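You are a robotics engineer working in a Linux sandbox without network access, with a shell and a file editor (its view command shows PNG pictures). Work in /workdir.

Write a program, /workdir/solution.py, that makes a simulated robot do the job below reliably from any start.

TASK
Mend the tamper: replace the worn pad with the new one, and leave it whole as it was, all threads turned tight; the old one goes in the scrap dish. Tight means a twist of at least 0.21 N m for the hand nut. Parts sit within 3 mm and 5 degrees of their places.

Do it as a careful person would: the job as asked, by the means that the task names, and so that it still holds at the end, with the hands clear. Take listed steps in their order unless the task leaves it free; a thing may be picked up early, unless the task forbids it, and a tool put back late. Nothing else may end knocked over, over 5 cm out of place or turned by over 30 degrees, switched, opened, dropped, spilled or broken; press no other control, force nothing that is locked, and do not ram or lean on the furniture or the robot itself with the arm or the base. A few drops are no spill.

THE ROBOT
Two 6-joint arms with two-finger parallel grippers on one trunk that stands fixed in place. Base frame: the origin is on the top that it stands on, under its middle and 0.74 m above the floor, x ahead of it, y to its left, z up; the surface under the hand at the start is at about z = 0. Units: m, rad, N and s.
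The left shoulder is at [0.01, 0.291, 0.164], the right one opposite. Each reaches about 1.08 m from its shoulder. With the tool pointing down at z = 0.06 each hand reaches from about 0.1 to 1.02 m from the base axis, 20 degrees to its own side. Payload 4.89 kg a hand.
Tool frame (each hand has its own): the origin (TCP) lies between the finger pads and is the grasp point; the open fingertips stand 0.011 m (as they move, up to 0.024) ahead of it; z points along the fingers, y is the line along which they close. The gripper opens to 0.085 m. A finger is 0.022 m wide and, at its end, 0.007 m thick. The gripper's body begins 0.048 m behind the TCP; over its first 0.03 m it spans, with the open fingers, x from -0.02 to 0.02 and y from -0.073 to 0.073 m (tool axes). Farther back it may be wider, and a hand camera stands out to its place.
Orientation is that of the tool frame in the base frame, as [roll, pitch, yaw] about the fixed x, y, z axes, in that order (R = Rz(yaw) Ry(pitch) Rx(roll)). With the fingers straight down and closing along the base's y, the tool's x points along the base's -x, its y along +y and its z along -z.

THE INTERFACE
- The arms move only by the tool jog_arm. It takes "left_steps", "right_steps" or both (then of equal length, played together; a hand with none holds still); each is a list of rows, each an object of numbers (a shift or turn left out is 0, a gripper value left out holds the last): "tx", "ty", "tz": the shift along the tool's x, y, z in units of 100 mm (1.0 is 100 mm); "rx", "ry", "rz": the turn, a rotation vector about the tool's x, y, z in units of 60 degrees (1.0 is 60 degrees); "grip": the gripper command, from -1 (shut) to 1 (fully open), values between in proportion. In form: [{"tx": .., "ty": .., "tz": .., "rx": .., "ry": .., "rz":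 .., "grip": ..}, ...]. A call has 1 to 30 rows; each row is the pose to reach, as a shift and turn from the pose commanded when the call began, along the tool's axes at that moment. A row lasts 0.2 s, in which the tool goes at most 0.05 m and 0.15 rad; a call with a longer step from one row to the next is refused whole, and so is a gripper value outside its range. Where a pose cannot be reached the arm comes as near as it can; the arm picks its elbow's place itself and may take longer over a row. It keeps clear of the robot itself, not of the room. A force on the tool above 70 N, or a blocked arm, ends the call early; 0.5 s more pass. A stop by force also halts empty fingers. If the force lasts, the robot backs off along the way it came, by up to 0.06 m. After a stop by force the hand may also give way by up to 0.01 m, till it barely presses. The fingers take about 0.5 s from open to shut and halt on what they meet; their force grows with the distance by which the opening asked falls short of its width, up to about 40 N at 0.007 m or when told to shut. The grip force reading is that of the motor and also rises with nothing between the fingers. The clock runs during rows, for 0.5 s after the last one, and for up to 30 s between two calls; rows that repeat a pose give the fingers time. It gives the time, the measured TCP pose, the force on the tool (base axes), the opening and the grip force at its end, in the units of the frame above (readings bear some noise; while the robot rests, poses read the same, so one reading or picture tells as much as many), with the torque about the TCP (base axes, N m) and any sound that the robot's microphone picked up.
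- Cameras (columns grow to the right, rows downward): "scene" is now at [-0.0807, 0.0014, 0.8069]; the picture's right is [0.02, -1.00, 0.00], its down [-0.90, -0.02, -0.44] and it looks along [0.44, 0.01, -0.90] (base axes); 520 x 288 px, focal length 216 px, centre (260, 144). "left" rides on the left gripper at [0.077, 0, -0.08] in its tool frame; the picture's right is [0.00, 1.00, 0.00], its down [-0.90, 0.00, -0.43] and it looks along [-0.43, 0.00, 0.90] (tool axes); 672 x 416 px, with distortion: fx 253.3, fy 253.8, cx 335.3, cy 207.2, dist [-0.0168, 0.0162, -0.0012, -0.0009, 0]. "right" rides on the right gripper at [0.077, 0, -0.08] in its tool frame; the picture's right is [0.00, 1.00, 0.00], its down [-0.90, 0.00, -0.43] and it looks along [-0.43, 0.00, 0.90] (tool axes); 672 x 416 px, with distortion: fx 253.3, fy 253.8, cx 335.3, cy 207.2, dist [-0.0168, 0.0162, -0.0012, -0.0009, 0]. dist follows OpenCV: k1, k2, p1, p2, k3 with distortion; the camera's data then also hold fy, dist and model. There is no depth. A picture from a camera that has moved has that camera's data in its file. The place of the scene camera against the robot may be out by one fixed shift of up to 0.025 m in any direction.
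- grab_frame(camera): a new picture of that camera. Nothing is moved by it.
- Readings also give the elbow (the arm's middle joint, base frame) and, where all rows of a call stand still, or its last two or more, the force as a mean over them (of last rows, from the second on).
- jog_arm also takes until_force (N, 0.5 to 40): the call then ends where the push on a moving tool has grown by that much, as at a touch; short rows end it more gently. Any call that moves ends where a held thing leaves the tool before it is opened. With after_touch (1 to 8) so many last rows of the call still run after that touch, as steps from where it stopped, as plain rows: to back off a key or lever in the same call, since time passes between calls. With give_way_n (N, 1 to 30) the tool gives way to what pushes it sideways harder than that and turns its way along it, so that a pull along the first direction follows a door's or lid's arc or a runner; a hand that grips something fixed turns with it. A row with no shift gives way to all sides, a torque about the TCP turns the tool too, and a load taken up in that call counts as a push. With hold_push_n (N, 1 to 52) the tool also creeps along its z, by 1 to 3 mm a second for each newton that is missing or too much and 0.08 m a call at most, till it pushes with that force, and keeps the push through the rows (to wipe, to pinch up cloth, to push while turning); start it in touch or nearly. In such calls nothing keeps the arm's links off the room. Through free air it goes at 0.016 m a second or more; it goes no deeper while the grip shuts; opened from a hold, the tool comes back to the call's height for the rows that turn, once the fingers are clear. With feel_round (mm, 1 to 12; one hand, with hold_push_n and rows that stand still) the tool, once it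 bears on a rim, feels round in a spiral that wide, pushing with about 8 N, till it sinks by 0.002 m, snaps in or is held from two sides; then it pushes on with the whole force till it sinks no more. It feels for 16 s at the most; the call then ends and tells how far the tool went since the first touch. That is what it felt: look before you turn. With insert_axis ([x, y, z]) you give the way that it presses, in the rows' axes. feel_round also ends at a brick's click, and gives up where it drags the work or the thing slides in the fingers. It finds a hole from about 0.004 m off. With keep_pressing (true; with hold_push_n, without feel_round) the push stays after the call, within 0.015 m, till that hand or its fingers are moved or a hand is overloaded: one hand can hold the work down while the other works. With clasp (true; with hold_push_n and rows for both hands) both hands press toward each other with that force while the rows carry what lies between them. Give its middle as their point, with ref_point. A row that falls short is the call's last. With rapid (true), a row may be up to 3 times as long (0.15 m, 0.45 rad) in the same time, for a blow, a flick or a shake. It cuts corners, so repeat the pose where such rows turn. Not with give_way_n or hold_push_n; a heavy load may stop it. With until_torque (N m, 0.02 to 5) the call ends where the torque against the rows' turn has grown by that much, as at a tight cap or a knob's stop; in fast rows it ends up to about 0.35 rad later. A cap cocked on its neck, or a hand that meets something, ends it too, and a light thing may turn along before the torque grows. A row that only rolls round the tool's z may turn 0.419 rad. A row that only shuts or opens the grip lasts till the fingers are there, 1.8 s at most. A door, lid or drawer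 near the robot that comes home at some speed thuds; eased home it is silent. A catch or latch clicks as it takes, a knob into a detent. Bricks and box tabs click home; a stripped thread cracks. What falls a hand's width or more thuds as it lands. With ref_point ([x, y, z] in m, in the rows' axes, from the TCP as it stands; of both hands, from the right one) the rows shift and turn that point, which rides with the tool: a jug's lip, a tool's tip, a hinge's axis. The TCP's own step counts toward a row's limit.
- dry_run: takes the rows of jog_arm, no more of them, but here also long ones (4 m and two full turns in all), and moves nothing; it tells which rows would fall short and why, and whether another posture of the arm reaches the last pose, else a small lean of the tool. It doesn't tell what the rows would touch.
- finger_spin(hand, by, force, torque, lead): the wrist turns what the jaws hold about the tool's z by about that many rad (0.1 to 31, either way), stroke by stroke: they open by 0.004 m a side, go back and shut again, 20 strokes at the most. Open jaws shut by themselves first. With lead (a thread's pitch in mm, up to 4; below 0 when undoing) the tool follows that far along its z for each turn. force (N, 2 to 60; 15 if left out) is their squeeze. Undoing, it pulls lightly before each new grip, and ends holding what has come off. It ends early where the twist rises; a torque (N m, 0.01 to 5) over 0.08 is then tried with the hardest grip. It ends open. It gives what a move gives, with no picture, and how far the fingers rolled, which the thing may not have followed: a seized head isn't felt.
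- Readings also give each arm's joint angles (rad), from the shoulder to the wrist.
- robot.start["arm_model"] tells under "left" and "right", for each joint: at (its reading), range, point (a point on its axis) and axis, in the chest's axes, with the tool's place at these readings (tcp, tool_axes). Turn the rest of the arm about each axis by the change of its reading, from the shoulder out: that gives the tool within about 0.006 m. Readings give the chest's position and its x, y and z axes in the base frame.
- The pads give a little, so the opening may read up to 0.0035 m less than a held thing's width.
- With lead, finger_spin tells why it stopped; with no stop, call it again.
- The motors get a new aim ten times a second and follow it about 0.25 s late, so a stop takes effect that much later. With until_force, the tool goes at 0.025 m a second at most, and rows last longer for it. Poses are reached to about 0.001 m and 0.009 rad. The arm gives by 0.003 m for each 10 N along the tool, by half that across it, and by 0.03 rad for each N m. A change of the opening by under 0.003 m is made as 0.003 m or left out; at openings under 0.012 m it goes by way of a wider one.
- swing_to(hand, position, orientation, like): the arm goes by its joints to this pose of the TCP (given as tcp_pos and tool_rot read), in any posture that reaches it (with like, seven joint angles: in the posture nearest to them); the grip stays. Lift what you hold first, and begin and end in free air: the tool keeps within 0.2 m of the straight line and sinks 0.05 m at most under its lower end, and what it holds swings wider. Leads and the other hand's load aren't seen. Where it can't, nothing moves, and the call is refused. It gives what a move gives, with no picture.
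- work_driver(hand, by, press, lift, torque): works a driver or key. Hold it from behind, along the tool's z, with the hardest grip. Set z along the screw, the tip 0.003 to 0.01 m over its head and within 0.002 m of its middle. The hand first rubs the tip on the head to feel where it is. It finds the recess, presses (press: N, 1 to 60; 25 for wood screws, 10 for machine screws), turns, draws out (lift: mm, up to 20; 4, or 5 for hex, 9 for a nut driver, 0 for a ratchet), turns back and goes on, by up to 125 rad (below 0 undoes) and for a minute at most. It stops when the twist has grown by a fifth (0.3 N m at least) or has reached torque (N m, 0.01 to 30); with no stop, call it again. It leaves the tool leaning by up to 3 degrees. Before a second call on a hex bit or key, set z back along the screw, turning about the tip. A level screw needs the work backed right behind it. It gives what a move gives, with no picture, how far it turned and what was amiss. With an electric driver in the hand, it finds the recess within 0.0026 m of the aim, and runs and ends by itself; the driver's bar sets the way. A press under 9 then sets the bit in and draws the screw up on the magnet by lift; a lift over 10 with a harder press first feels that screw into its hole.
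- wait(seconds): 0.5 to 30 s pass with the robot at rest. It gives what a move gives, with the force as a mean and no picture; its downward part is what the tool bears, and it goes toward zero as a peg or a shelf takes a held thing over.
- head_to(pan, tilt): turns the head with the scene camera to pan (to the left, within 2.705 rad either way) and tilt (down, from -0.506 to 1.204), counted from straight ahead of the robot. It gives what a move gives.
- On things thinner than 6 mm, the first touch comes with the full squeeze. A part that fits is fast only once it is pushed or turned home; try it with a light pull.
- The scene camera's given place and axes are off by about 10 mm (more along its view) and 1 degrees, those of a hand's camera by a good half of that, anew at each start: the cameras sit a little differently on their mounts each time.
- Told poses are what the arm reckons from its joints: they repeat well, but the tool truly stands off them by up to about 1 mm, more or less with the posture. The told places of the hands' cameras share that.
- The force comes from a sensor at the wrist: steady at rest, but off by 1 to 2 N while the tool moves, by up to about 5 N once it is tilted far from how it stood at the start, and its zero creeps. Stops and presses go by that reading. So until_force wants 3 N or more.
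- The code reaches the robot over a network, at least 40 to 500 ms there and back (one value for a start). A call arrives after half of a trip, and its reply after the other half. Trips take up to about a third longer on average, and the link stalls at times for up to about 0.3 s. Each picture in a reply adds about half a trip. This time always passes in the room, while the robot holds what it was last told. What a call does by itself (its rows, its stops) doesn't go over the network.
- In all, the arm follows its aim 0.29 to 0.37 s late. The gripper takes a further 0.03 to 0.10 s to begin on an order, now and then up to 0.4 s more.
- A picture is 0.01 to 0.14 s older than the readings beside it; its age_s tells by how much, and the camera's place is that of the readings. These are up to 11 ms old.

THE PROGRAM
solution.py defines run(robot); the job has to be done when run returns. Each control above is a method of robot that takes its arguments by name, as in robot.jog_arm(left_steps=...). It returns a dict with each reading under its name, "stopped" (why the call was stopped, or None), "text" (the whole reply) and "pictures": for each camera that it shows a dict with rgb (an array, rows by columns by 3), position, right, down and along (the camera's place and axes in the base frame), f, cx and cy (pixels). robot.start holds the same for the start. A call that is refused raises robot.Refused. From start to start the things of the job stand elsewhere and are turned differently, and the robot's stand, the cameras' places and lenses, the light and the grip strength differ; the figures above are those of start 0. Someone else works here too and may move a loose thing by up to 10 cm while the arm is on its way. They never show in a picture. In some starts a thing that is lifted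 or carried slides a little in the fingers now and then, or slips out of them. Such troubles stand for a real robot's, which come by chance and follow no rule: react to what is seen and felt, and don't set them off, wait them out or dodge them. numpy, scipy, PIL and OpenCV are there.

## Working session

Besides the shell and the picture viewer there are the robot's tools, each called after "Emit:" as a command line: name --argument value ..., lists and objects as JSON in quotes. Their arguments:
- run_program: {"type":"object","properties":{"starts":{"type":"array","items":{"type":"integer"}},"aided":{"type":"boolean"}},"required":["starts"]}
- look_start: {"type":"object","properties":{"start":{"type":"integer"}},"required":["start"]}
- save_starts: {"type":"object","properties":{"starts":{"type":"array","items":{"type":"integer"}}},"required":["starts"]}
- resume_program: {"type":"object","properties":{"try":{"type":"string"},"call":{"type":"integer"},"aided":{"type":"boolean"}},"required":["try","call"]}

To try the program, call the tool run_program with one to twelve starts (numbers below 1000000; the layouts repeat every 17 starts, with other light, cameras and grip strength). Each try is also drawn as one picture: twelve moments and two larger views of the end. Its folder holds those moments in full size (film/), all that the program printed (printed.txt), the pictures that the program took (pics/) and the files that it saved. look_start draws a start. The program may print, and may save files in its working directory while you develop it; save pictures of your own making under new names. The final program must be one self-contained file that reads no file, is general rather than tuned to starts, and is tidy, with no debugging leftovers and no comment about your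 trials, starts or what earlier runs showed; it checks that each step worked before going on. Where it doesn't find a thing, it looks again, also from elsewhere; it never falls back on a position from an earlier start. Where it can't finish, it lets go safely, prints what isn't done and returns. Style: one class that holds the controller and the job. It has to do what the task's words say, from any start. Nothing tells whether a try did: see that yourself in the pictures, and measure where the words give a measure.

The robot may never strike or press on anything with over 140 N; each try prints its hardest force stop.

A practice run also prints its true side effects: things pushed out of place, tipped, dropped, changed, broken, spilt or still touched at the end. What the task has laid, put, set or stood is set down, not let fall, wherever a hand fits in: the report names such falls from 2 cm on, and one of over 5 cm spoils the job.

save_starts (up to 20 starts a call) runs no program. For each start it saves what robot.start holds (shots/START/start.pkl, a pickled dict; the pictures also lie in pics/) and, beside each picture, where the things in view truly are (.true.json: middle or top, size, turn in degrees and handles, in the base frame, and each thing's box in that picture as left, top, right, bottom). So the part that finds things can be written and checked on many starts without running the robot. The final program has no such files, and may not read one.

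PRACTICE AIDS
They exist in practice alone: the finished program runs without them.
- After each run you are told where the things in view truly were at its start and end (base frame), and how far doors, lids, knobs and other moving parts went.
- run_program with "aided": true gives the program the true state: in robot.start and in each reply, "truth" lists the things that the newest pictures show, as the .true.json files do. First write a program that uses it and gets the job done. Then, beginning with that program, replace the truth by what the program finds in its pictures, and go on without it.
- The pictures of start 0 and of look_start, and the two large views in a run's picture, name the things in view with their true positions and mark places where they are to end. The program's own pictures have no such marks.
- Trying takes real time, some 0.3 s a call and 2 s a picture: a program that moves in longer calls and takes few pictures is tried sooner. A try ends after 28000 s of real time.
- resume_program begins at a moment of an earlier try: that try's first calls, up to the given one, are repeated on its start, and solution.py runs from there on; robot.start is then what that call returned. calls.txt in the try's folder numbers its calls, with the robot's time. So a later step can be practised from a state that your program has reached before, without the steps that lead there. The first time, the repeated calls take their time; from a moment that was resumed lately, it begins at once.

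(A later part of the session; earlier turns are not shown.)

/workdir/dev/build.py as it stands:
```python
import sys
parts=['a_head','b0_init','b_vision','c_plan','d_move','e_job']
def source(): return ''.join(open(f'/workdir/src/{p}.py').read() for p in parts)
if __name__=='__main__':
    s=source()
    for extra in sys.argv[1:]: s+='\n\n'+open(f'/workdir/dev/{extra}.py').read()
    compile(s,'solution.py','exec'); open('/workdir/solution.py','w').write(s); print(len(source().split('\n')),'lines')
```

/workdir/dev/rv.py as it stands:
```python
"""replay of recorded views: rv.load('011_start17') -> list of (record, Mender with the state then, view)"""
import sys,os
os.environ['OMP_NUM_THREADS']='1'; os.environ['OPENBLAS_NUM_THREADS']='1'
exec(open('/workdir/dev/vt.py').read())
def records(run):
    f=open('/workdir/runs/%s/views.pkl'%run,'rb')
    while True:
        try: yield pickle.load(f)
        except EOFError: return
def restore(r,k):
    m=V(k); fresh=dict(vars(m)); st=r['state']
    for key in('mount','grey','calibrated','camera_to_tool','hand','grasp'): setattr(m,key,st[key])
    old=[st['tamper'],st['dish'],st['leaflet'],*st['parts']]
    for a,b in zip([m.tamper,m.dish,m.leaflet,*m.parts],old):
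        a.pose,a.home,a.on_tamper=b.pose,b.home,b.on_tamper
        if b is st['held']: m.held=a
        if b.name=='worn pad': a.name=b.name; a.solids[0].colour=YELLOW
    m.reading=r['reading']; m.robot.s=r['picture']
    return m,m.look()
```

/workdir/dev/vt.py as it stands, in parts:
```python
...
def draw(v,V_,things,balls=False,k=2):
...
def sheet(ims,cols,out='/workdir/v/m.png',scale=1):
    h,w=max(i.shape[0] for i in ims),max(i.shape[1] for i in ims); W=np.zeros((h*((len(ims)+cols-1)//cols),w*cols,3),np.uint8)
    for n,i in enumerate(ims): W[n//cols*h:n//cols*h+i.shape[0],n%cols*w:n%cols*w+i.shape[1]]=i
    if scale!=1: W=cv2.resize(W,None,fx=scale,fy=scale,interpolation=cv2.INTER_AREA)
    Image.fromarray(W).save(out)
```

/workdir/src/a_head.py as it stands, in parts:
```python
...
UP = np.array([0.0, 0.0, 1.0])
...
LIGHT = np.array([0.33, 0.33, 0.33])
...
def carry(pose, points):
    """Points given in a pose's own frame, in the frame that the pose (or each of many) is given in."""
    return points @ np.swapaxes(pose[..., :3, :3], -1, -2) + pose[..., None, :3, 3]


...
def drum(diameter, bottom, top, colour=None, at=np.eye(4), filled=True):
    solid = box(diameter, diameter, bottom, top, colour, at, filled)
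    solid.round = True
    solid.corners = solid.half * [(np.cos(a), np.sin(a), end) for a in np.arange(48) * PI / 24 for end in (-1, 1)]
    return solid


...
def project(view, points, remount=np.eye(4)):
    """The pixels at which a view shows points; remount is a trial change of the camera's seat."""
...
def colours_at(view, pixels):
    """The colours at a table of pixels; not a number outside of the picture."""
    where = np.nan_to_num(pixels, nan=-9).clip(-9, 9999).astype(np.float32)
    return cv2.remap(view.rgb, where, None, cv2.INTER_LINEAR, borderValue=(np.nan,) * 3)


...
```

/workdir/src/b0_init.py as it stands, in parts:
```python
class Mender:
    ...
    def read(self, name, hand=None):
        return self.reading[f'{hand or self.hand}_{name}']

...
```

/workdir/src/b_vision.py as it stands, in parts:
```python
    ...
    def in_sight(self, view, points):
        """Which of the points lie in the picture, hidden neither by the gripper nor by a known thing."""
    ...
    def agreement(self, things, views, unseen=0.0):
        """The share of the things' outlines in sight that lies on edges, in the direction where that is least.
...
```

```bash
cd /workdir && grep -n "fall short" runs/012_start50/raw.txt | cut -c1-520 | head -9; echo; for k in 34 36 37 38 40 42 43 45 46 48 49; do echo $k $(grep -c "fall short" runs/012_start$k/raw.txt); done; cat runs/012_start*/raw.txt | grep -o "fall short.*" | sed 's/[0-9.-]\+/N/g' | cut -c1-200 | sort | uniq -c | sort -rn | head; cat dev/vt.py
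```

```text
268:268 None dry_run right 10 {'tx': 2.962, 'ty': -0.984, 'tz': 1.32, 'rz': -0.167}         right hand would fall short: row 10 (row 10: the arm would meet the robot's body; short by 0.004 m and 0.0 rad; no clear posture reaches the last pose from here; it does with the tool turned by [-0.227, -0.14, 0.0] rad about the base axes)
269:269 None dry_run right 18 {'tx': 2.98, 'ty': -0.992, 'tz': 1.32, 'rz': 1.833}         right hand would fall short: row 18 (row 18: the arm would meet the robot's body; short by 0.005 m and 0.0 rad; no clear posture reaches the last pose from here; it does with the tool turned by [-0.192, 0.192, 0.0] rad about the base axes)
270:270 None dry_run right 10 {'tx': 2.966, 'ty': -0.975, 'tz': 1.32, 'rz': -0.667}         right hand would fall short: row 10 (row 10: the arm would meet the robot's body; short by 0.004 m and 0.0 rad; no clear posture reaches the last pose from here; it does with the tool turned by [0.07, -0.244, 0.0] rad about the base axes)
271:271 None dry_run right 22 {'tx': 2.98, 'ty': -0.992, 'tz': 1.32, 'rz': 2.333}         right hand would fall short: row 22 (row 22: the arm would meet the robot's body; short by 0.005 m and 0.0 rad; no clear posture reaches the last pose from here; it does with the tool turned by [-0.07, 0.244, 0.0] rad about the base axes)
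272:272 None dry_run right 12 {'tx': 2.975, 'ty': -0.979, 'tz': 1.32, 'rz': -1.167}         right hand would fall short: row 12 (row 12: the arm would meet the robot's body; short by 0.005 m and 0.0 rad; no clear posture reaches the last pose from here; it does with the tool turned by [0.0, -0.262, 0.0] rad about the base axes)
273:273 None dry_run right 26 {'tx': 2.984, 'ty': -0.983, 'tz': 1.32, 'rz': 2.833}         right hand would fall short: row 26 (row 26: the arm would meet the robot's body; short by 0.005 m and 0.0 rad; no clear posture reaches the last pose from here; it does with the tool turned by [0.07, 0.244, 0.0] rad about the base axes)
274:274 None dry_run right 16 {'tx': 2.975, 'ty': -0.979, 'tz': 1.32, 'rz': -1.667}         right hand would fall short: row 16 (row 16: the arm would meet the robot's body; short by 0.005 m and 0.0 rad; no clear posture reaches the last pose from here; it does with the tool turned by [-0.07, -0.244, 0.0] rad about the base axes)
275:275 None dry_run right 15 {'tx': 2.984, 'ty': -0.983, 'tz': 1.32, 'rz': 3.333}         right hand would fall short: row 15 (row 15: the arm would meet the robot's body; short by 0.006 m and 0.0 rad; no clear posture reaches the last pose from here; it does with the tool turned by [0.192, 0.192, 0.0] rad about the base axes)

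34 1
36 0
37 0
38 0
40 0
42 2
43 0
45 0
46 0
48 0
49 0
      8 fall short: row N (row N: the arm would meet the robot's body; short by N m and N rad; no clear posture reaches the last pose from here; it does with the tool turned by [N, N, N] rad about the base ax
      2 fall short: row N (row N: the arm would meet the other arm; short by N m and N rad; no clear posture reaches the last pose from here; it does with the tool turned by [N, N, N] rad about the base axes)
      1 fall short: row N (row N: the arm would meet the other arm; short by N m and N rad; another posture of the arm reaches the last pose)
"""offline vision test bench on real pictures, with the full source"""
import sys,pickle,time,numpy as np,cv2
sys.path.insert(0,'/workdir/dev')
from PIL import Image
import build
exec(compile(build.source(),'solution.py','exec'))
class Stub:
    class Refused(Exception): pass
    def __init__(self,k): self.start=pickle.load(open('/workdir/shots/%d/start.pkl'%(k%17),'rb'))
    def grab_frame(self,camera): return dict(pictures={camera:self.s})
class V(Mender):
    def __init__(self,k=0): super().__init__(Stub(k))
    def view(self,s):
        self.robot.s=s; self.hand=s['cam']; self.reading=s['read']
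        return self.look()
def truthpose(t,z=None): return frame(t['centre'][0],t['centre'][1],t['foot_top_z'][0] if z is None else z,yaw=np.radians(t['yaw']))
def draw(v,V_,things,balls=False,k=2):
    im=np.ascontiguousarray(cv2.resize((v.rgb*115).clip(0,255).astype(np.uint8),None,fx=k,fy=k,interpolation=cv2.INTER_CUBIC))
    t=V_.trace([x for x in things if x.pose is not None],v,0); p=project(v,t[:,:3]); ok=norm(p-t[:,3:5],axis=1)<1.1
    for q,o in zip(p,ok): cv2.circle(im,tuple(np.rint(((q+.5)*k-.5)*16).astype(int)),12,(0,255,0) if o else (255,0,255),-1,cv2.LINE_AA,4)
    if balls:
        B=gripper_balls(v.gap)
        for b in B[B[:,0]<.04]:
            c=carry(v.tool,b[None,:3])[0]; d=c-camera_of(v)[:3,3]; e1=np.cross(d,[.3,.5,.8]); e1/=norm(e1); e2=np.cross(d,e1); e2/=norm(e2)
            r=b[3]/np.sqrt(max(1-(b[3]/norm(d))**2,.05)); a=np.linspace(0,2*PI,40)[:,None]
            q=project(v,c+r*(np.cos(a)*e1+np.sin(a)*e2)); q=q[np.isfinite(q).all(1)].clip(-3000,3000)
            if len(q): cv2.polylines(im,[np.rint(q*k).astype(np.int32)],False,(0,255,255),1)
    return im[::-1,::-1]
def sheet(ims,cols,out='/workdir/v/m.png',scale=1):
    h,w=max(i.shape[0] for i in ims),max(i.shape[1] for i in ims); W=np.zeros((h*((len(ims)+cols-1)//cols),w*cols,3),np.uint8)
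    for n,i in enumerate(ims): W[n//cols*h:n//cols*h+i.shape[0],n%cols*w:n%cols*w+i.shape[1]]=i
    if scale!=1: W=cv2.resize(W,None,fx=scale,fy=scale,interpolation=cv2.INTER_AREA)
    Image.fromarray(W).save(out)
```

```bash
cd /workdir && cat > /tmp/v1.py <<'E'
exec(open('/workdir/dev/rv.py').read())
R=list(records('012_start50')); ims=[]
for i in (41,42,43):
    m,v=restore(R[i],50); p=[p for p in m.parts if p.name=='worn pad'][0]
    im=draw(v,m,[p],k=4); c=project(v,carry(p.pose,np.array([[0,0,.019]])))[0]*4; H,W=im.shape[:2]; x,y=int(W-c[0]),int(H-c[1])
    ims.append(np.ascontiguousarray(im[max(y-220,0):y+220,max(x-220,0):x+220]))
    pts=carry(p.pose,drum(.034,0,0).corners+.0187*UP); print(np.median(colours_at(v,project(v,pts)[None])[0][m.in_sight(v,pts)],0), m.agreement([p],[v]))
    for col in (np.array([.7,0,-.7]),np.array([1,0,-1.]),np.array([.5,0,-1.]),-LIGHT):
        p.solids[0].colour=col; print('   ',col,round(m.agreement([p],[v]),2))
sheet(ims,3)
E
python3 /tmp/v1.py
```

```text
[1.0039682 0.6862399 0.4168432] 0.6273335056487592
    [ 0.7  0.  -0.7] 0.65
    [ 1.  0. -1.] 0.65
    [ 0.5  0.  -1. ] 0.53
    [-0.33 -0.33 -0.33] 0.41
[1.0378767  0.70211697 0.42733714] 0.34658722991508906
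    [ 0.7  0.  -0.7] 0.68
    [ 1.  0. -1.] 0.8
    [ 0.5  0.  -1. ] 0.33
    [-0.33 -0.33 -0.33] 0.31
[1.0139354  0.68307394 0.42085704] 0.7698301757480328
    [ 0.7  0.  -0.7] 0.86
    [ 1.  0. -1.] 0.86
    [ 0.5  0.  -1. ] 0.48
    [-0.33 -0.33 -0.33] 0.46
```

View /workdir/v/m.png

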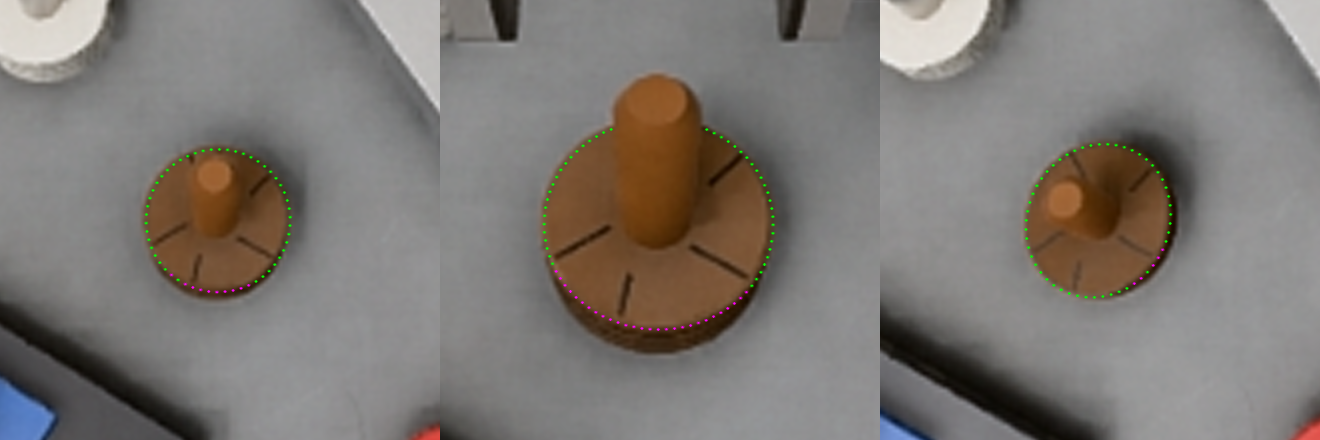

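```bash
cd /workdir && grep -n "screw_on(hand" runs/012_start36/log.txt; awk '$1>=1020 && $1<=1125' runs/012_start36/log.txt | grep -v "in_reach\|approach(" | cut -c1-190 | head -70
```

```text
624: 872.8   screw_on(hand nut, <0.2411 -0.0824 0.1283 h-170.7 t0.0>)
706:1032.6   screw_on(hand nut, <0.3143 0.1772 0.1286 h138.2 t0.0>)
722:1067.9    !! screw_on(hand nut, <0.3143 0.1772 0.1286 h138.2 t0.0>) RuntimeError('the hand nut does not catch its thread')
763:1112.1   screw_on(hand nut, <0.3141 0.1774 0.1283 h134.2 t0.0>)
1022.7   rise(0.06, 0.01, until_force=15) -> False left <0.3545 0.2650 0.0863 h14.2 t0.1> F [0.6, -0.8, -0.2] T 0.03 g 0.0296
1022.7  put_on()
1022.7   carry_to(tamper)
1028.0    .. -> [3] left <0.3150 0.1768 0.2403 h138.2 t0.2> F [0.2, -0.5, -0.1] T 0.03 g 0.0296
1028.0    LOOK 75 call 486 *hand nut d(0.5 -0.3 -0.1) y0.0 t0
1028.0    refine(tamper, [view]) -> 0.5323 <0.2778 0.0475 0.0000 h-105.9 t0.0>
1030.3    move(<0.3150 0.1771 0.1620 h138.1 t0.0>) -> False left <0.3145 0.1765 0.1616 h138.1 t0.2> F [0.5, -0.3, 0.7] T 0.04 g 0.0296
1030.3    LOOK 76 call 488 *hand nut d(0.3 -0.2 0.6) y0.0 t0
1030.3    refine(tamper, [view view], 0.002) -> 0.5368 <0.2774 0.0475 0.0000 h-105.8 t0.0>
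1032.6   settle(<0.3143 0.1772 0.1620 h138.2 t0.0>) -> None left <0.3146 0.1775 0.1616 h138.1 t0.2> F [0.5, -0.3, 0.9] T 0.05 g 0.0296
1032.6   screw_on(hand nut, <0.3143 0.1772 0.1286 h138.2 t0.0>)
1032.6    press_home(0.1376)
1036.0     rise(-0.031, 0.002, until_force=5) -> True left <0.3151 0.1770 0.1427 h138.1 t0.2> F [0.1, -2.0, -0.1] T 0.04 g 0.0296
1040.0    roll(5.7, 0.001134, 0.41) -> False left <0.3147 0.1771 0.1415 h171.7 t0.3> F [1.0, -1.0, 0.0] T 0.04 g 0.0296
1041.5    holds_fast() -> False left <0.3150 0.1782 0.1446 h171.8 t0.3> F [0.6, -0.2, -0.3] T 0.03 g 0.0296
1045.5    roll(-5.7, 0) -> False left <0.3147 0.1778 0.1454 h138.0 t0.1> F [0.4, -0.1, -0.3] T 0.04 g 0.0296
1045.5    press_home(0.1376)
1047.2     rise(-0.0148, 0.002, until_force=5) -> True left <0.3147 0.1769 0.1426 h138.0 t0.1> F [0.0, -1.7, -0.1] T 0.04 g 0.0296
1051.2    roll(5.7, 0.001134, 0.41) -> False left <0.3150 0.1772 0.1421 h171.5 t0.1> F [1.6, -4.3, 0.4] T 0.04 g 0.0296
1052.6    holds_fast() -> False left <0.3149 0.1784 0.1451 h171.7 t0.4> F [0.4, -0.5, 0.0] T 0.03 g 0.0296
1056.7    roll(-5.7, 0) -> False left <0.3150 0.1778 0.1445 h138.1 t0.2> F [0.4, -0.6, 0.2] T 0.03 g 0.0296
1056.7    press_home(0.1376)
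1058.4     rise(-0.0139, 0.002, until_force=5) -> True left <0.3150 0.1771 0.1426 h138.1 t0.2> F [0.2, -1.3, -0.7] T 0.04 g 0.0296
1062.4    roll(5.7, 0.001134, 0.41) -> False left <0.3148 0.1771 0.1413 h171.7 t0.2> F [1.1, -1.2, 0.6] T 0.04 g 0.0296
1063.9    holds_fast() -> False left <0.3147 0.1775 0.1445 h171.7 t0.2> F [0.0, -0.4, 0.1] T 0.02 g 0.0296
1067.9    roll(-5.7, 0) -> False left <0.3147 0.1777 0.1442 h137.9 t0.1> F [0.4, -0.8, 0.2] T 0.03 g 0.0296
1067.9    !! screw_on(hand nut, <0.3143 0.1772 0.1286 h138.2 t0.0>) RuntimeError('the hand nut does not catch its thread')
1067.9 recover()
1067.9  lift(hand nut)
1069.9   rise(0.0178, 0.01, until_force=15) -> False left <0.3145 0.1778 0.1628 h138.3 t0.1> F [0.6, -0.2, -0.2] T 0.04 g 0.0296
1069.9  lay_down()
1069.9   carry_to(None)
1073.0    .. -> [<0.3562 0.2638 0.0866 h138.3 t0.0> <0.3562 0.2638 0.0266 h138.3 t0.0>] left <0.3572 0.2634 0.0871 h138.3 t0.1> F [0.3, -0.3, 0.4] T 0.04 g 0.0296
1079.8   rise(-0.055, 0.002, until_force=5) -> False left <0.3573 0.2634 0.0321 h138.3 t0.1> F [0.6, 0.1, 0.4] T 0.04 g 0.0296
1081.8   rise(-0.0195, 0.002, until_force=5) -> True left <0.3576 0.2634 0.0262 h138.3 t0.1> F [0.7, -0.7, 1.2] T 0.05 g 0.0296
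1083.5   set_gap(0.048) -> None left <0.3575 0.2634 0.0261 h138.3 t0.1> F [0.5, -0.7, 0.4] T 0.05 g 0.0481
1085.1   rise(0.06) -> False left <0.3572 0.2632 0.0863 h138.3 t0.1> F [0.5, -0.6, 0.2] T 0.03 g 0.0481
1085.1 CALL 508
1085.1 bring(hand nut, tamper)
1085.1  reach_for(hand nut, tamper)
1087.6   .. -> [<0.3560 0.2640 0.2400 h134.2 t0.0> <0.3560 0.2640 0.0260 h134.2 t0.0>] left <0.3563 0.2642 0.2403 h133.6 t0.2> F [0.6, -0.3, 0.1] T 0.05 g 0.0481
1088.8   set_gap(0.048) -> None left <0.3564 0.2642 0.2402 h133.6 t0.3> F [0.6, -0.1, -0.3] T 0.05 g 0.0481
1088.8   LOOK 77 call 512 
1088.8   refine(hand nut, [view]) -> 0.9275 <0.3569 0.2646 0.0000 h-15.7 t0.0>
1091.5   move(<0.3569 0.2646 0.0860 h134.2 t0.0>) -> False left <0.3564 0.2646 0.0865 h134.1 t0.3> F [0.3, -0.5, 0.9] T 0.05 g 0.0481
1091.5   LOOK 78 call 514 
1091.5   refine(hand nut, [view view], 0.002) -> 0.9409 <0.3568 0.2640 0.0000 h-15.7 t0.0>
1095.1   settle(<0.3568 0.2640 0.0860 h134.2 t0.0>) -> None left <0.3567 0.2637 0.0863 h134.1 t0.3> F [0.5, -0.2, 0.3] T 0.05 g 0.0481
1098.8   rise(-0.0603, 0.01, until_force=8) -> False left <0.3562 0.2635 0.0263 h134.1 t0.3> F [0.4, -0.6, 0.3] T 0.04 g 0.0481
1101.2  set_gap(0) -> None left <0.3562 0.2635 0.0263 h134.1 t0.3> F [0.2, -0.6, 0.4] T 0.04 g 0.0288
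1101.2  lift(hand nut)
1104.8   rise(0.06, 0.01, until_force=15) -> False left <0.3562 0.2634 0.0864 h134.1 t0.3> F [0.1, -0.5, -0.2] T 0.05 g 0.0288
1104.8  put_on()
1104.8   carry_to(tamper)
1107.6    .. -> [3] left <0.3149 0.1770 0.2403 h134.1 t0.3> F [0.3, -0.5, -0.1] T 0.04 g 0.0288
1107.6    LOOK 79 call 522 *hand nut d(0.5 -1.2 -0.3) y0.0 t1
1107.6    refine(tamper, [view]) -> 0.547 <0.2775 0.0476 0.0000 h-105.8 t0.0>
1109.9    move(<0.3142 0.1775 0.1620 h134.1 t0.0>) -> False left <0.3138 0.1778 0.1620 h134.1 t0.3> F [0.3, -0.6, 0.5] T 0.06 g 0.0288
1109.9    LOOK 80 call 524 *hand nut d(0.5 -0.9 -0.3) y0.0 t1
1109.9    refine(tamper, [view view], 0.002) -> 0.5467 <0.2774 0.0475 0.0000 h-105.8 t0.0>
1112.1   settle(<0.3141 0.1774 0.1620 h134.2 t0.0>) -> None left <0.3138 0.1778 0.1622 h134.1 t0.3> F [0.1, -0.2, 0.7] T 0.05 g 0.0288
1112.1   screw_on(hand nut, <0.3141 0.1774 0.1283 h134.2 t0.0>)
1112.1    press_home(0.1373)
1116.0     rise(-0.0319, 0.002, until_force=5) -> True left <0.3135 0.1771 0.1356 h134.1 t0.2> F [-0.1, -0.4, 0.8] T 0.06 g 0.0288
1120.1    roll(5.51, 0.001096, 0.41) -> False left <0.3133 0.1769 0.1347 h178.3 t0.2> F [0.6, -3.8, 0.1] T 0.08 g 0.0288
1121.5    holds_fast() -> True left <0.3133 0.1769 0.1347 h178.3 t0.2> F [2.5, -1.8, -7.8] T 0.02 g 0.0288
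1123.4    set_gap(0.04) -> None left <0.3133 0.1769 0.1347 h178.3 t0.2> F [0.4, -0.1, 0.2] T 0.06 g 0.0399
```

```bash
cd /workdir && awk '$1>=700 && $1<=800' runs/012_start45/log.txt | grep -v "in_reach\|approach(" | cut -c1-190 | head -60
```

```text
 707.0    .. -> [3] left <0.2074 -0.0092 0.2401 h101.2 t0.1> F [-0.9, 0.7, -0.7] T 0.0 g 0.0297
 707.0    LOOK 64 call 396 *hand nut d(-0.4 -0.4 0.2) y0.0 t0; leaflet d(-3.1 0.9 0.0) y0.5 t0
 707.0    refine(tamper, [view]) -> 0.6107 <0.2599 0.1141 0.0000 h-112.2 t0.0>
 708.5    move(<0.2088 -0.0106 0.1620 h100.9 t0.0>) -> False left <0.2086 -0.0106 0.1625 h101.2 t0.1> F [-1.1, 0.5, 0.0] T 0.01 g 0.0297
 708.5    LOOK 65 call 398 *hand nut d(-1.0 0.2 -0.0) y0.0 t0; leaflet d(-3.1 0.9 0.0) y0.5 t0
 708.5    refine(tamper, [view view], 0.002) -> 0.5785 <0.2597 0.1140 0.0000 h-112.3 t0.0>
 711.1   settle(<0.2085 -0.0106 0.1620 h100.8 t0.0>) -> None left <0.2083 -0.0107 0.1623 h101.2 t0.1> F [-0.8, 0.6, -0.5] T 0.01 g 0.0297
 711.1   screw_on(hand nut, <0.2085 -0.0106 0.1279 h100.8 t0.0>)
 711.1    press_home(0.1369)
 714.4     rise(-0.0324, 0.002, until_force=5) -> True left <0.2083 -0.0115 0.1414 h101.1 t0.3> F [-0.5, -3.2, -2.0] T 0.02 g 0.0297
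 718.1    roll(5.51, 0.001096, 0.41) -> False left <0.2089 -0.0110 0.1425 h145.5 t0.3> F [0.8, -3.3, 2.3] T 0.01 g 0.0297
 719.3    holds_fast() -> False left <0.2079 -0.0104 0.1437 h145.4 t0.4> F [-0.1, 0.8, -0.5] T 0.0 g 0.0297
 723.1    roll(-5.51, 0) -> False left <0.2081 -0.0105 0.1438 h101.0 t0.1> F [0.0, 0.5, -0.9] T 0.0 g 0.0297
 723.1    press_home(0.1369)
 724.4     rise(-0.0139, 0.002, until_force=5) -> True left <0.2084 -0.0113 0.1421 h100.9 t0.2> F [-0.7, -3.3, -1.5] T 0.01 g 0.0297
 728.2    roll(5.51, 0.001096, 0.41) -> False left <0.2082 -0.0106 0.1428 h145.3 t0.2> F [0.6, -3.6, 2.1] T 0.02 g 0.0297
 729.4    holds_fast() -> False left <0.2078 -0.0100 0.1444 h145.4 t0.3> F [-1.1, 0.6, -1.3] T 0.01 g 0.0297
 733.1    roll(-5.51, 0) -> False left <0.2079 -0.0101 0.1442 h101.1 t0.2> F [0.0, 0.3, -0.5] T 0.01 g 0.0297
 733.1    press_home(0.1369)
 734.5     rise(-0.0143, 0.002, until_force=5) -> True left <0.2082 -0.0113 0.1423 h101.0 t0.3> F [-1.2, -3.1, -2.4] T 0.02 g 0.0297
 738.3    roll(5.51, 0.001096, 0.41) -> False left <0.2082 -0.0109 0.1428 h145.2 t0.2> F [2.2, -2.9, 1.7] T 0.02 g 0.0297
 739.4    holds_fast() -> False left <0.2081 -0.0098 0.1445 h145.5 t0.4> F [-0.6, 0.2, -0.9] T 0.0 g 0.0297
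 743.2    roll(-5.51, 0) -> False left <0.2082 -0.0098 0.1443 h101.1 t0.2> F [0.5, 0.1, -1.4] T 0.01 g 0.0297
 743.2    !! screw_on(hand nut, <0.2085 -0.0106 0.1279 h100.8 t0.0>) RuntimeError('the hand nut does not catch its thread')
 743.2 recover()
 743.2  lift(hand nut)
 744.9   rise(0.0177, 0.01, until_force=15) -> False left <0.2083 -0.0106 0.1624 h101.1 t0.2> F [-0.4, 0.3, -1.5] T 0.01 g 0.0297
 744.9  lay_down()
 744.9   carry_to(None)
 747.2    .. -> [<0.3799 -0.0957 0.0859 h101.1 t0.0> <0.3799 -0.0957 0.0259 h101.1 t0.0>] left <0.3806 -0.0945 0.0844 h101.1 t0.1> F [-0.7, 0.4, -0.6] T 0.01 g 0.0297
 753.7   rise(-0.055, 0.002, until_force=5) -> False left <0.3800 -0.0945 0.0302 h101.1 t0.2> F [-0.3, 0.3, -0.7] T 0.01 g 0.0297
 755.4   rise(-0.0183, 0.002, until_force=5) -> True left <0.3800 -0.0945 0.0260 h101.1 t0.1> F [0.6, 0.7, 0.1] T 0.01 g 0.0297
 756.5   set_gap(0.048) -> None left <0.3800 -0.0945 0.0259 h101.1 t0.2> F [0.3, 0.8, -0.6] T 0.02 g 0.0484
 757.9   rise(0.06) -> False left <0.3801 -0.0946 0.0862 h101.1 t0.1> F [0.3, 0.4, -0.6] T 0.0 g 0.0484
 757.9 CALL 419
 757.9 bring(hand nut, tamper)
 757.9  reach_for(hand nut, tamper)
 759.7   .. -> [<0.3800 -0.0960 0.2400 h97.7 t0.0> <0.3800 -0.0960 0.0260 h97.7 t0.0>] left <0.3802 -0.0960 0.2401 h97.7 t0.4> F [-0.9, 0.5, -0.8] T -0.01 g 0.0484
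 760.7   set_gap(0.048) -> None left <0.3802 -0.0961 0.2399 h97.7 t0.4> F [-0.8, 0.9, -0.8] T 0.0 g 0.0484
 760.7   LOOK 66 call 423 leaflet d(-3.1 0.9 0.0) y0.5 t0
 760.7   refine(hand nut, [view]) -> 0.8613 <0.3802 -0.0935 0.0000 h38.0 t0.0>
 762.6   move(<0.3802 -0.0935 0.0860 h97.7 t0.0>) -> False left <0.3816 -0.0919 0.0858 h97.7 t0.4> F [-0.8, 0.3, -0.8] T 0.01 g 0.0484
 762.6   LOOK 67 call 425 leaflet d(-3.1 0.9 0.0) y0.5 t0
 762.6   refine(hand nut, [view view], 0.002) -> 0.9446 <0.3801 -0.0938 0.0000 h38.0 t0.0>
 765.1   settle(<0.3801 -0.0938 0.0860 h97.7 t0.0>) -> None left <0.3801 -0.0938 0.0861 h97.7 t0.1> F [-0.3, 0.9, -0.9] T 0.01 g 0.0484
 768.4   rise(-0.0601, 0.01, until_force=8) -> False left <0.3801 -0.0929 0.0258 h97.7 t0.2> F [-0.6, 0.7, -0.6] T 0.02 g 0.0484
 770.3  set_gap(0) -> None left <0.3801 -0.0930 0.0260 h97.7 t0.1> F [-0.6, 0.4, -0.8] T 0.03 g 0.0297
 770.3  lift(hand nut)
 773.6   rise(0.06, 0.01, until_force=15) -> False left <0.3801 -0.0930 0.0860 h97.7 t0.2> F [-0.6, -0.1, -1.5] T 0.01 g 0.0297
 773.6  put_on()
 773.6   carry_to(tamper)
 776.1    .. -> [3] left <0.2083 -0.0110 0.2404 h97.7 t0.3> F [0.3, 0.7, -1.3] T 0.01 g 0.0297
 776.1    LOOK 68 call 433 *hand nut d(-0.3 -0.9 -0.0) y0.0 t0; leaflet d(-3.1 0.9 0.0) y0.5 t0
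 776.1    refine(tamper, [view]) -> 0.6014 <0.2600 0.1140 0.0000 h-112.3 t0.0>
 777.6    move(<0.2087 -0.0101 0.1620 h97.4 t0.0>) -> False left <0.2090 -0.0102 0.1624 h97.7 t0.1> F [0.0, 0.8, -0.8] T 0.02 g 0.0297
 777.6    LOOK 69 call 435 *hand nut d(-0.7 -0.8 -0.4) y0.0 t0; leaflet d(-3.1 0.9 0.0) y0.5 t0
 777.6    refine(tamper, [view view], 0.002) -> 0.5887 <0.2600 0.1142 0.0000 h-112.3 t0.0>
 778.9   settle(<0.2086 -0.0099 0.1620 h97.4 t0.0>) -> None left <0.2089 -0.0101 0.1624 h97.7 t0.1> F [0.1, 0.9, -0.8] T 0.01 g 0.0297
 778.9   screw_on(hand nut, <0.2086 -0.0099 0.1278 h97.4 t0.0>)
 778.9    press_home(0.1368)
```

```bash
cd /workdir && cat > /tmp/ph.py <<'E'
import re,glob,sys
from collections import defaultdict
D=defaultdict(list)
for f in sorted(glob.glob('/workdir/runs/%s_start*/log.txt'%sys.argv[1])):
    L=open(f).read().split('\n'); part=None
    for i,l in enumerate(L):
        m=re.search(r' bring\((.*?),',l)
        if m: part=m[1]
        m=re.search(r' press_home\(([\d.]+)',l)
        if m and '!!' not in l:
            h=float(m[1]); out=[]
            for l2 in L[i+1:]:
                if not re.match(r'\s*[\d.]+ +rise\(-[\d.]+, 0.002',l2): break
                m2=re.search(r'-> (\w+) \w+ <\S+ \S+ (\S+)',l2)
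                if m2[1]=='True': out.append('%.1f'%((float(m2[2])-h)*1000))
            D[part].append('>'.join(out)+('[%s]'%f.split('start')[1][:-8] if len(out)!=1 or abs(float(out[0]))>2 and 'nut' not in part or float(out[0])>0 and 'nut' in part else ''))
for k,v in D.items(): print(k,*v)
E
python3 /tmp/ph.py 012; awk '$1>=690 && $1<=745' runs/012_start38/log.txt | grep -v "in_reach\|approach(" | cut -c1-190 | head -50
```

```text
new pad 0.5 -0.1 0.4 0.0 0.4 6.0>2.0[42] 5.1[43] -0.1 0.3 0.5 4.3[49]
guide bar -0.2 0.2 44.5>0.5[37] -0.1 0.2 0.2 46.1>-0.2[43] 0.0 3.8[46] 0.0 0.2
spacer 0.4 -0.1 34.1>-0.1[36] 0.2 0.1 -0.1 -0.1 -0.3 54.1>-0.2[40] 28.6>-0.1[40] 0.2 0.5 0.3 -0.1 -0.2 -0.1 0.2 0.0 0.0 -0.5 -0.3 34.3>-0.1[49]
top bar 0.2 0.4 0.1 0.0 0.3 0.1 -0.1 0.4 0.2 0.0 0.1
hand nut -1.5 -1.5 5.1[36] -1.8 5.1[36] 5.0[36] 5.0[36] -1.7 -1.5 -1.1 -2.0 -1.8 -1.8 5.9>-1.6[40] -1.6 -1.3 -1.5 -1.4 4.5[45] 5.2[45] 5.4[45] -1.6 5.0[45] 5.8>-1.8[45] -1.5 -1.9 4.8[48] -2.1 5.9>-1.8[48] 5.9>-1.8[49] 5.9>-1.6[49]
 690.0   settle(<0.2268 0.0576 0.1620 h-116.3 t0.0>) -> None left <0.2269 0.0573 0.1623 h-116.3 t0.2> F [0.0, -0.1, -3.7] T -0.01 g 0.03
 690.0   press_home(0.1138)
 696.1    rise(-0.055, 0.002, until_force=5) -> True left <0.2267 0.0569 0.1138 h-116.3 t0.1> F [0.5, -0.3, -2.8] T 0.08 g 0.03
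 697.2   set_gap(0.048) -> None left <0.2267 0.0568 0.1138 h-116.3 t0.1> F [0.0, 0.2, 0.0] T -0.02 g 0.0485
 698.5   rise(0.0482) -> False left <0.2264 0.0576 0.1621 h-116.3 t0.1> F [0.2, 0.2, -0.7] T -0.03 g 0.0485
 698.5 CALL 392
 698.5 bring(hand nut, tamper)
 698.5  reach_for(hand nut, tamper)
 701.5   .. -> [<0.1160 -0.1440 0.2400 h-176.3 t0.0> <0.1160 -0.1440 0.0260 h-176.3 t0.0>] left <0.1165 -0.1446 0.2394 h-176.4 t0.1> F [0.4, 0.3, -0.2] T -0.01 g 0.0485
 702.4   set_gap(0.048) -> None left <0.1167 -0.1446 0.2395 h-176.3 t0.1> F [0.6, 0.4, -0.3] T -0.01 g 0.0485
 702.4   LOOK 64 call 396 
 702.4   refine(hand nut, [view]) -> 0.7918 <0.1151 -0.1423 0.0000 h-179.7 t0.0>
 704.4   move(<0.1151 -0.1423 0.0860 h-176.3 t0.0>) -> False left <0.1150 -0.1432 0.0860 h-176.3 t0.1> F [-0.1, 0.0, 0.0] T -0.04 g 0.0485
 704.4   LOOK 65 call 398 leaflet d(-3.4 -2.2 0.0) y-0.1 t0
 704.4   refine(hand nut, [view view], 0.002) -> 0.8517 <0.1151 -0.1427 0.0000 h-179.7 t0.0>
 705.9   settle(<0.1151 -0.1427 0.0860 h-176.3 t0.0>) -> None left <0.1150 -0.1431 0.0861 h-176.3 t0.1> F [0.5, 0.0, 0.2] T -0.02 g 0.0485
 709.2   rise(-0.0601, 0.01, until_force=8) -> False left <0.1150 -0.1430 0.0257 h-176.3 t0.1> F [0.3, 0.2, 0.2] T -0.02 g 0.0485
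 710.5  set_gap(0) -> None left <0.1149 -0.1430 0.0258 h-176.3 t0.1> F [0.2, 0.2, 0.2] T -0.02 g 0.0
 710.5  !! bring(hand nut, tamper) RuntimeError('the fingers did not close on the hand nut')
 710.5 recover()
 711.6  set_gap(0.04) -> None left <0.1149 -0.1430 0.0258 h-176.3 t0.1> F [0.0, 0.2, 0.0] T -0.01 g 0.0401
 718.3  rise(0.1442, 0.01, until_force=30) -> False left <0.1150 -0.1429 0.1700 h-176.3 t0.1> F [0.2, 0.1, -0.6] T -0.02 g 0.0401
 718.3 CALL 403
 718.3 bring(hand nut, tamper)
 718.3  reach_for(hand nut, tamper)
 719.8   .. -> [<0.1151 -0.1427 0.2400 h-176.3 t0.0> <0.1151 -0.1427 0.0260 h-176.3 t0.0>] left <0.1147 -0.1426 0.2401 h-176.3 t0.1> F [-0.1, -0.1, -0.7] T -0.02 g 0.0401
 721.0   set_gap(0.048) -> None left <0.1147 -0.1427 0.2400 h-176.3 t0.1> F [0.0, 0.0, -0.6] T -0.01 g 0.0481
 721.0   LOOK 66 call 407 hand nut d(-42.1 52.7 0.5) y0.0 t0
 721.0   refine(hand nut, [view]) -> 0 <0.1151 -0.1427 0.0000 h-179.7 t0.0>
 721.0   find(hand nut, [])
 722.9    .. -> [<0.1155 -0.2227 0.2600 h-180.0 t0.0>] left <0.1164 -0.2234 0.2593 h-179.6 t0.3> F [0.3, 0.2, -0.2] T -0.01 g 0.0481
 722.9    LOOK 67 call 410 hand nut d(-42.1 52.7 0.5) y0.0 t0
 725.3    .. -> [<0.1147 -0.0627 0.2600 h-180.0 t0.0>] left <0.1152 -0.0617 0.2595 h179.7 t0.7> F [-0.1, -0.2, -0.3] T -0.04 g 0.0481
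 725.3    LOOK 68 call 413 hand nut d(-42.1 52.7 0.5) y0.0 t0; leaflet d(-3.4 -2.2 0.0) y-0.1 t0
 725.3    recognise(hand nut, [view view]) -> True <0.0736 -0.0894 0.0000 h-0.0 t0.0>
 725.3   find(hand nut, []) -> None <0.0736 -0.0894 0.0000 h-0.0 t0.0>
 728.9   .. -> [<0.0736 -0.0894 0.2400 h153.7 t0.0> <0.0736 -0.0894 0.0260 h153.7 t0.0>] left <0.0736 -0.0907 0.2396 h153.7 t0.2> F [0.3, 0.4, -0.1] T -0.02 g 0.0481
 729.8   set_gap(0.048) -> None left <0.0728 -0.0903 0.2397 h153.8 t0.2> F [0.4, 0.3, -0.1] T -0.01 g 0.0481
 729.8   LOOK 69 call 417 
 729.8   refine(hand nut, [view]) -> 0.9274 <0.0735 -0.0893 0.0000 h-0.0 t0.0>
 731.8   move(<0.0735 -0.0893 0.0860 h153.7 t0.0>) -> False left <0.0742 -0.0897 0.0858 h153.3 t0.1> F [0.3, 0.1, 0.0] T -0.02 g 0.0481
 731.8   LOOK 70 call 419 
 731.8   refine(hand nut, [view view], 0.002) -> 0.8869 <0.0733 -0.0898 0.0000 h-0.0 t0.0>
 733.2   settle(<0.0733 -0.0898 0.0860 h153.7 t0.0>) -> None left <0.0733 -0.0895 0.0858 h153.3 t0.1> F [0.5, 0.1, -0.4] T -0.03 g 0.0481
 736.6   rise(-0.0598, 0.01, until_force=8) -> False left <0.0731 -0.0893 0.0262 h153.3 t0.1> F [0.3, 0.2, 0.0] T 0.0 g 0.0481
 738.3  set_gap(0) -> None left <0.0731 -0.0892 0.0263 h153.3 t0.1> F [0.2, 0.0, 0.0] T -0.01 g 0.0296
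 738.3  lift(hand nut)
 741.6   rise(0.06, 0.01, until_force=15) -> False left <0.0735 -0.0889 0.0859 h153.3 t0.1> F [-0.1, -0.1, -1.0] T -0.03 g 0.0296
 741.6  put_on()
 741.6   carry_to(tamper)
```

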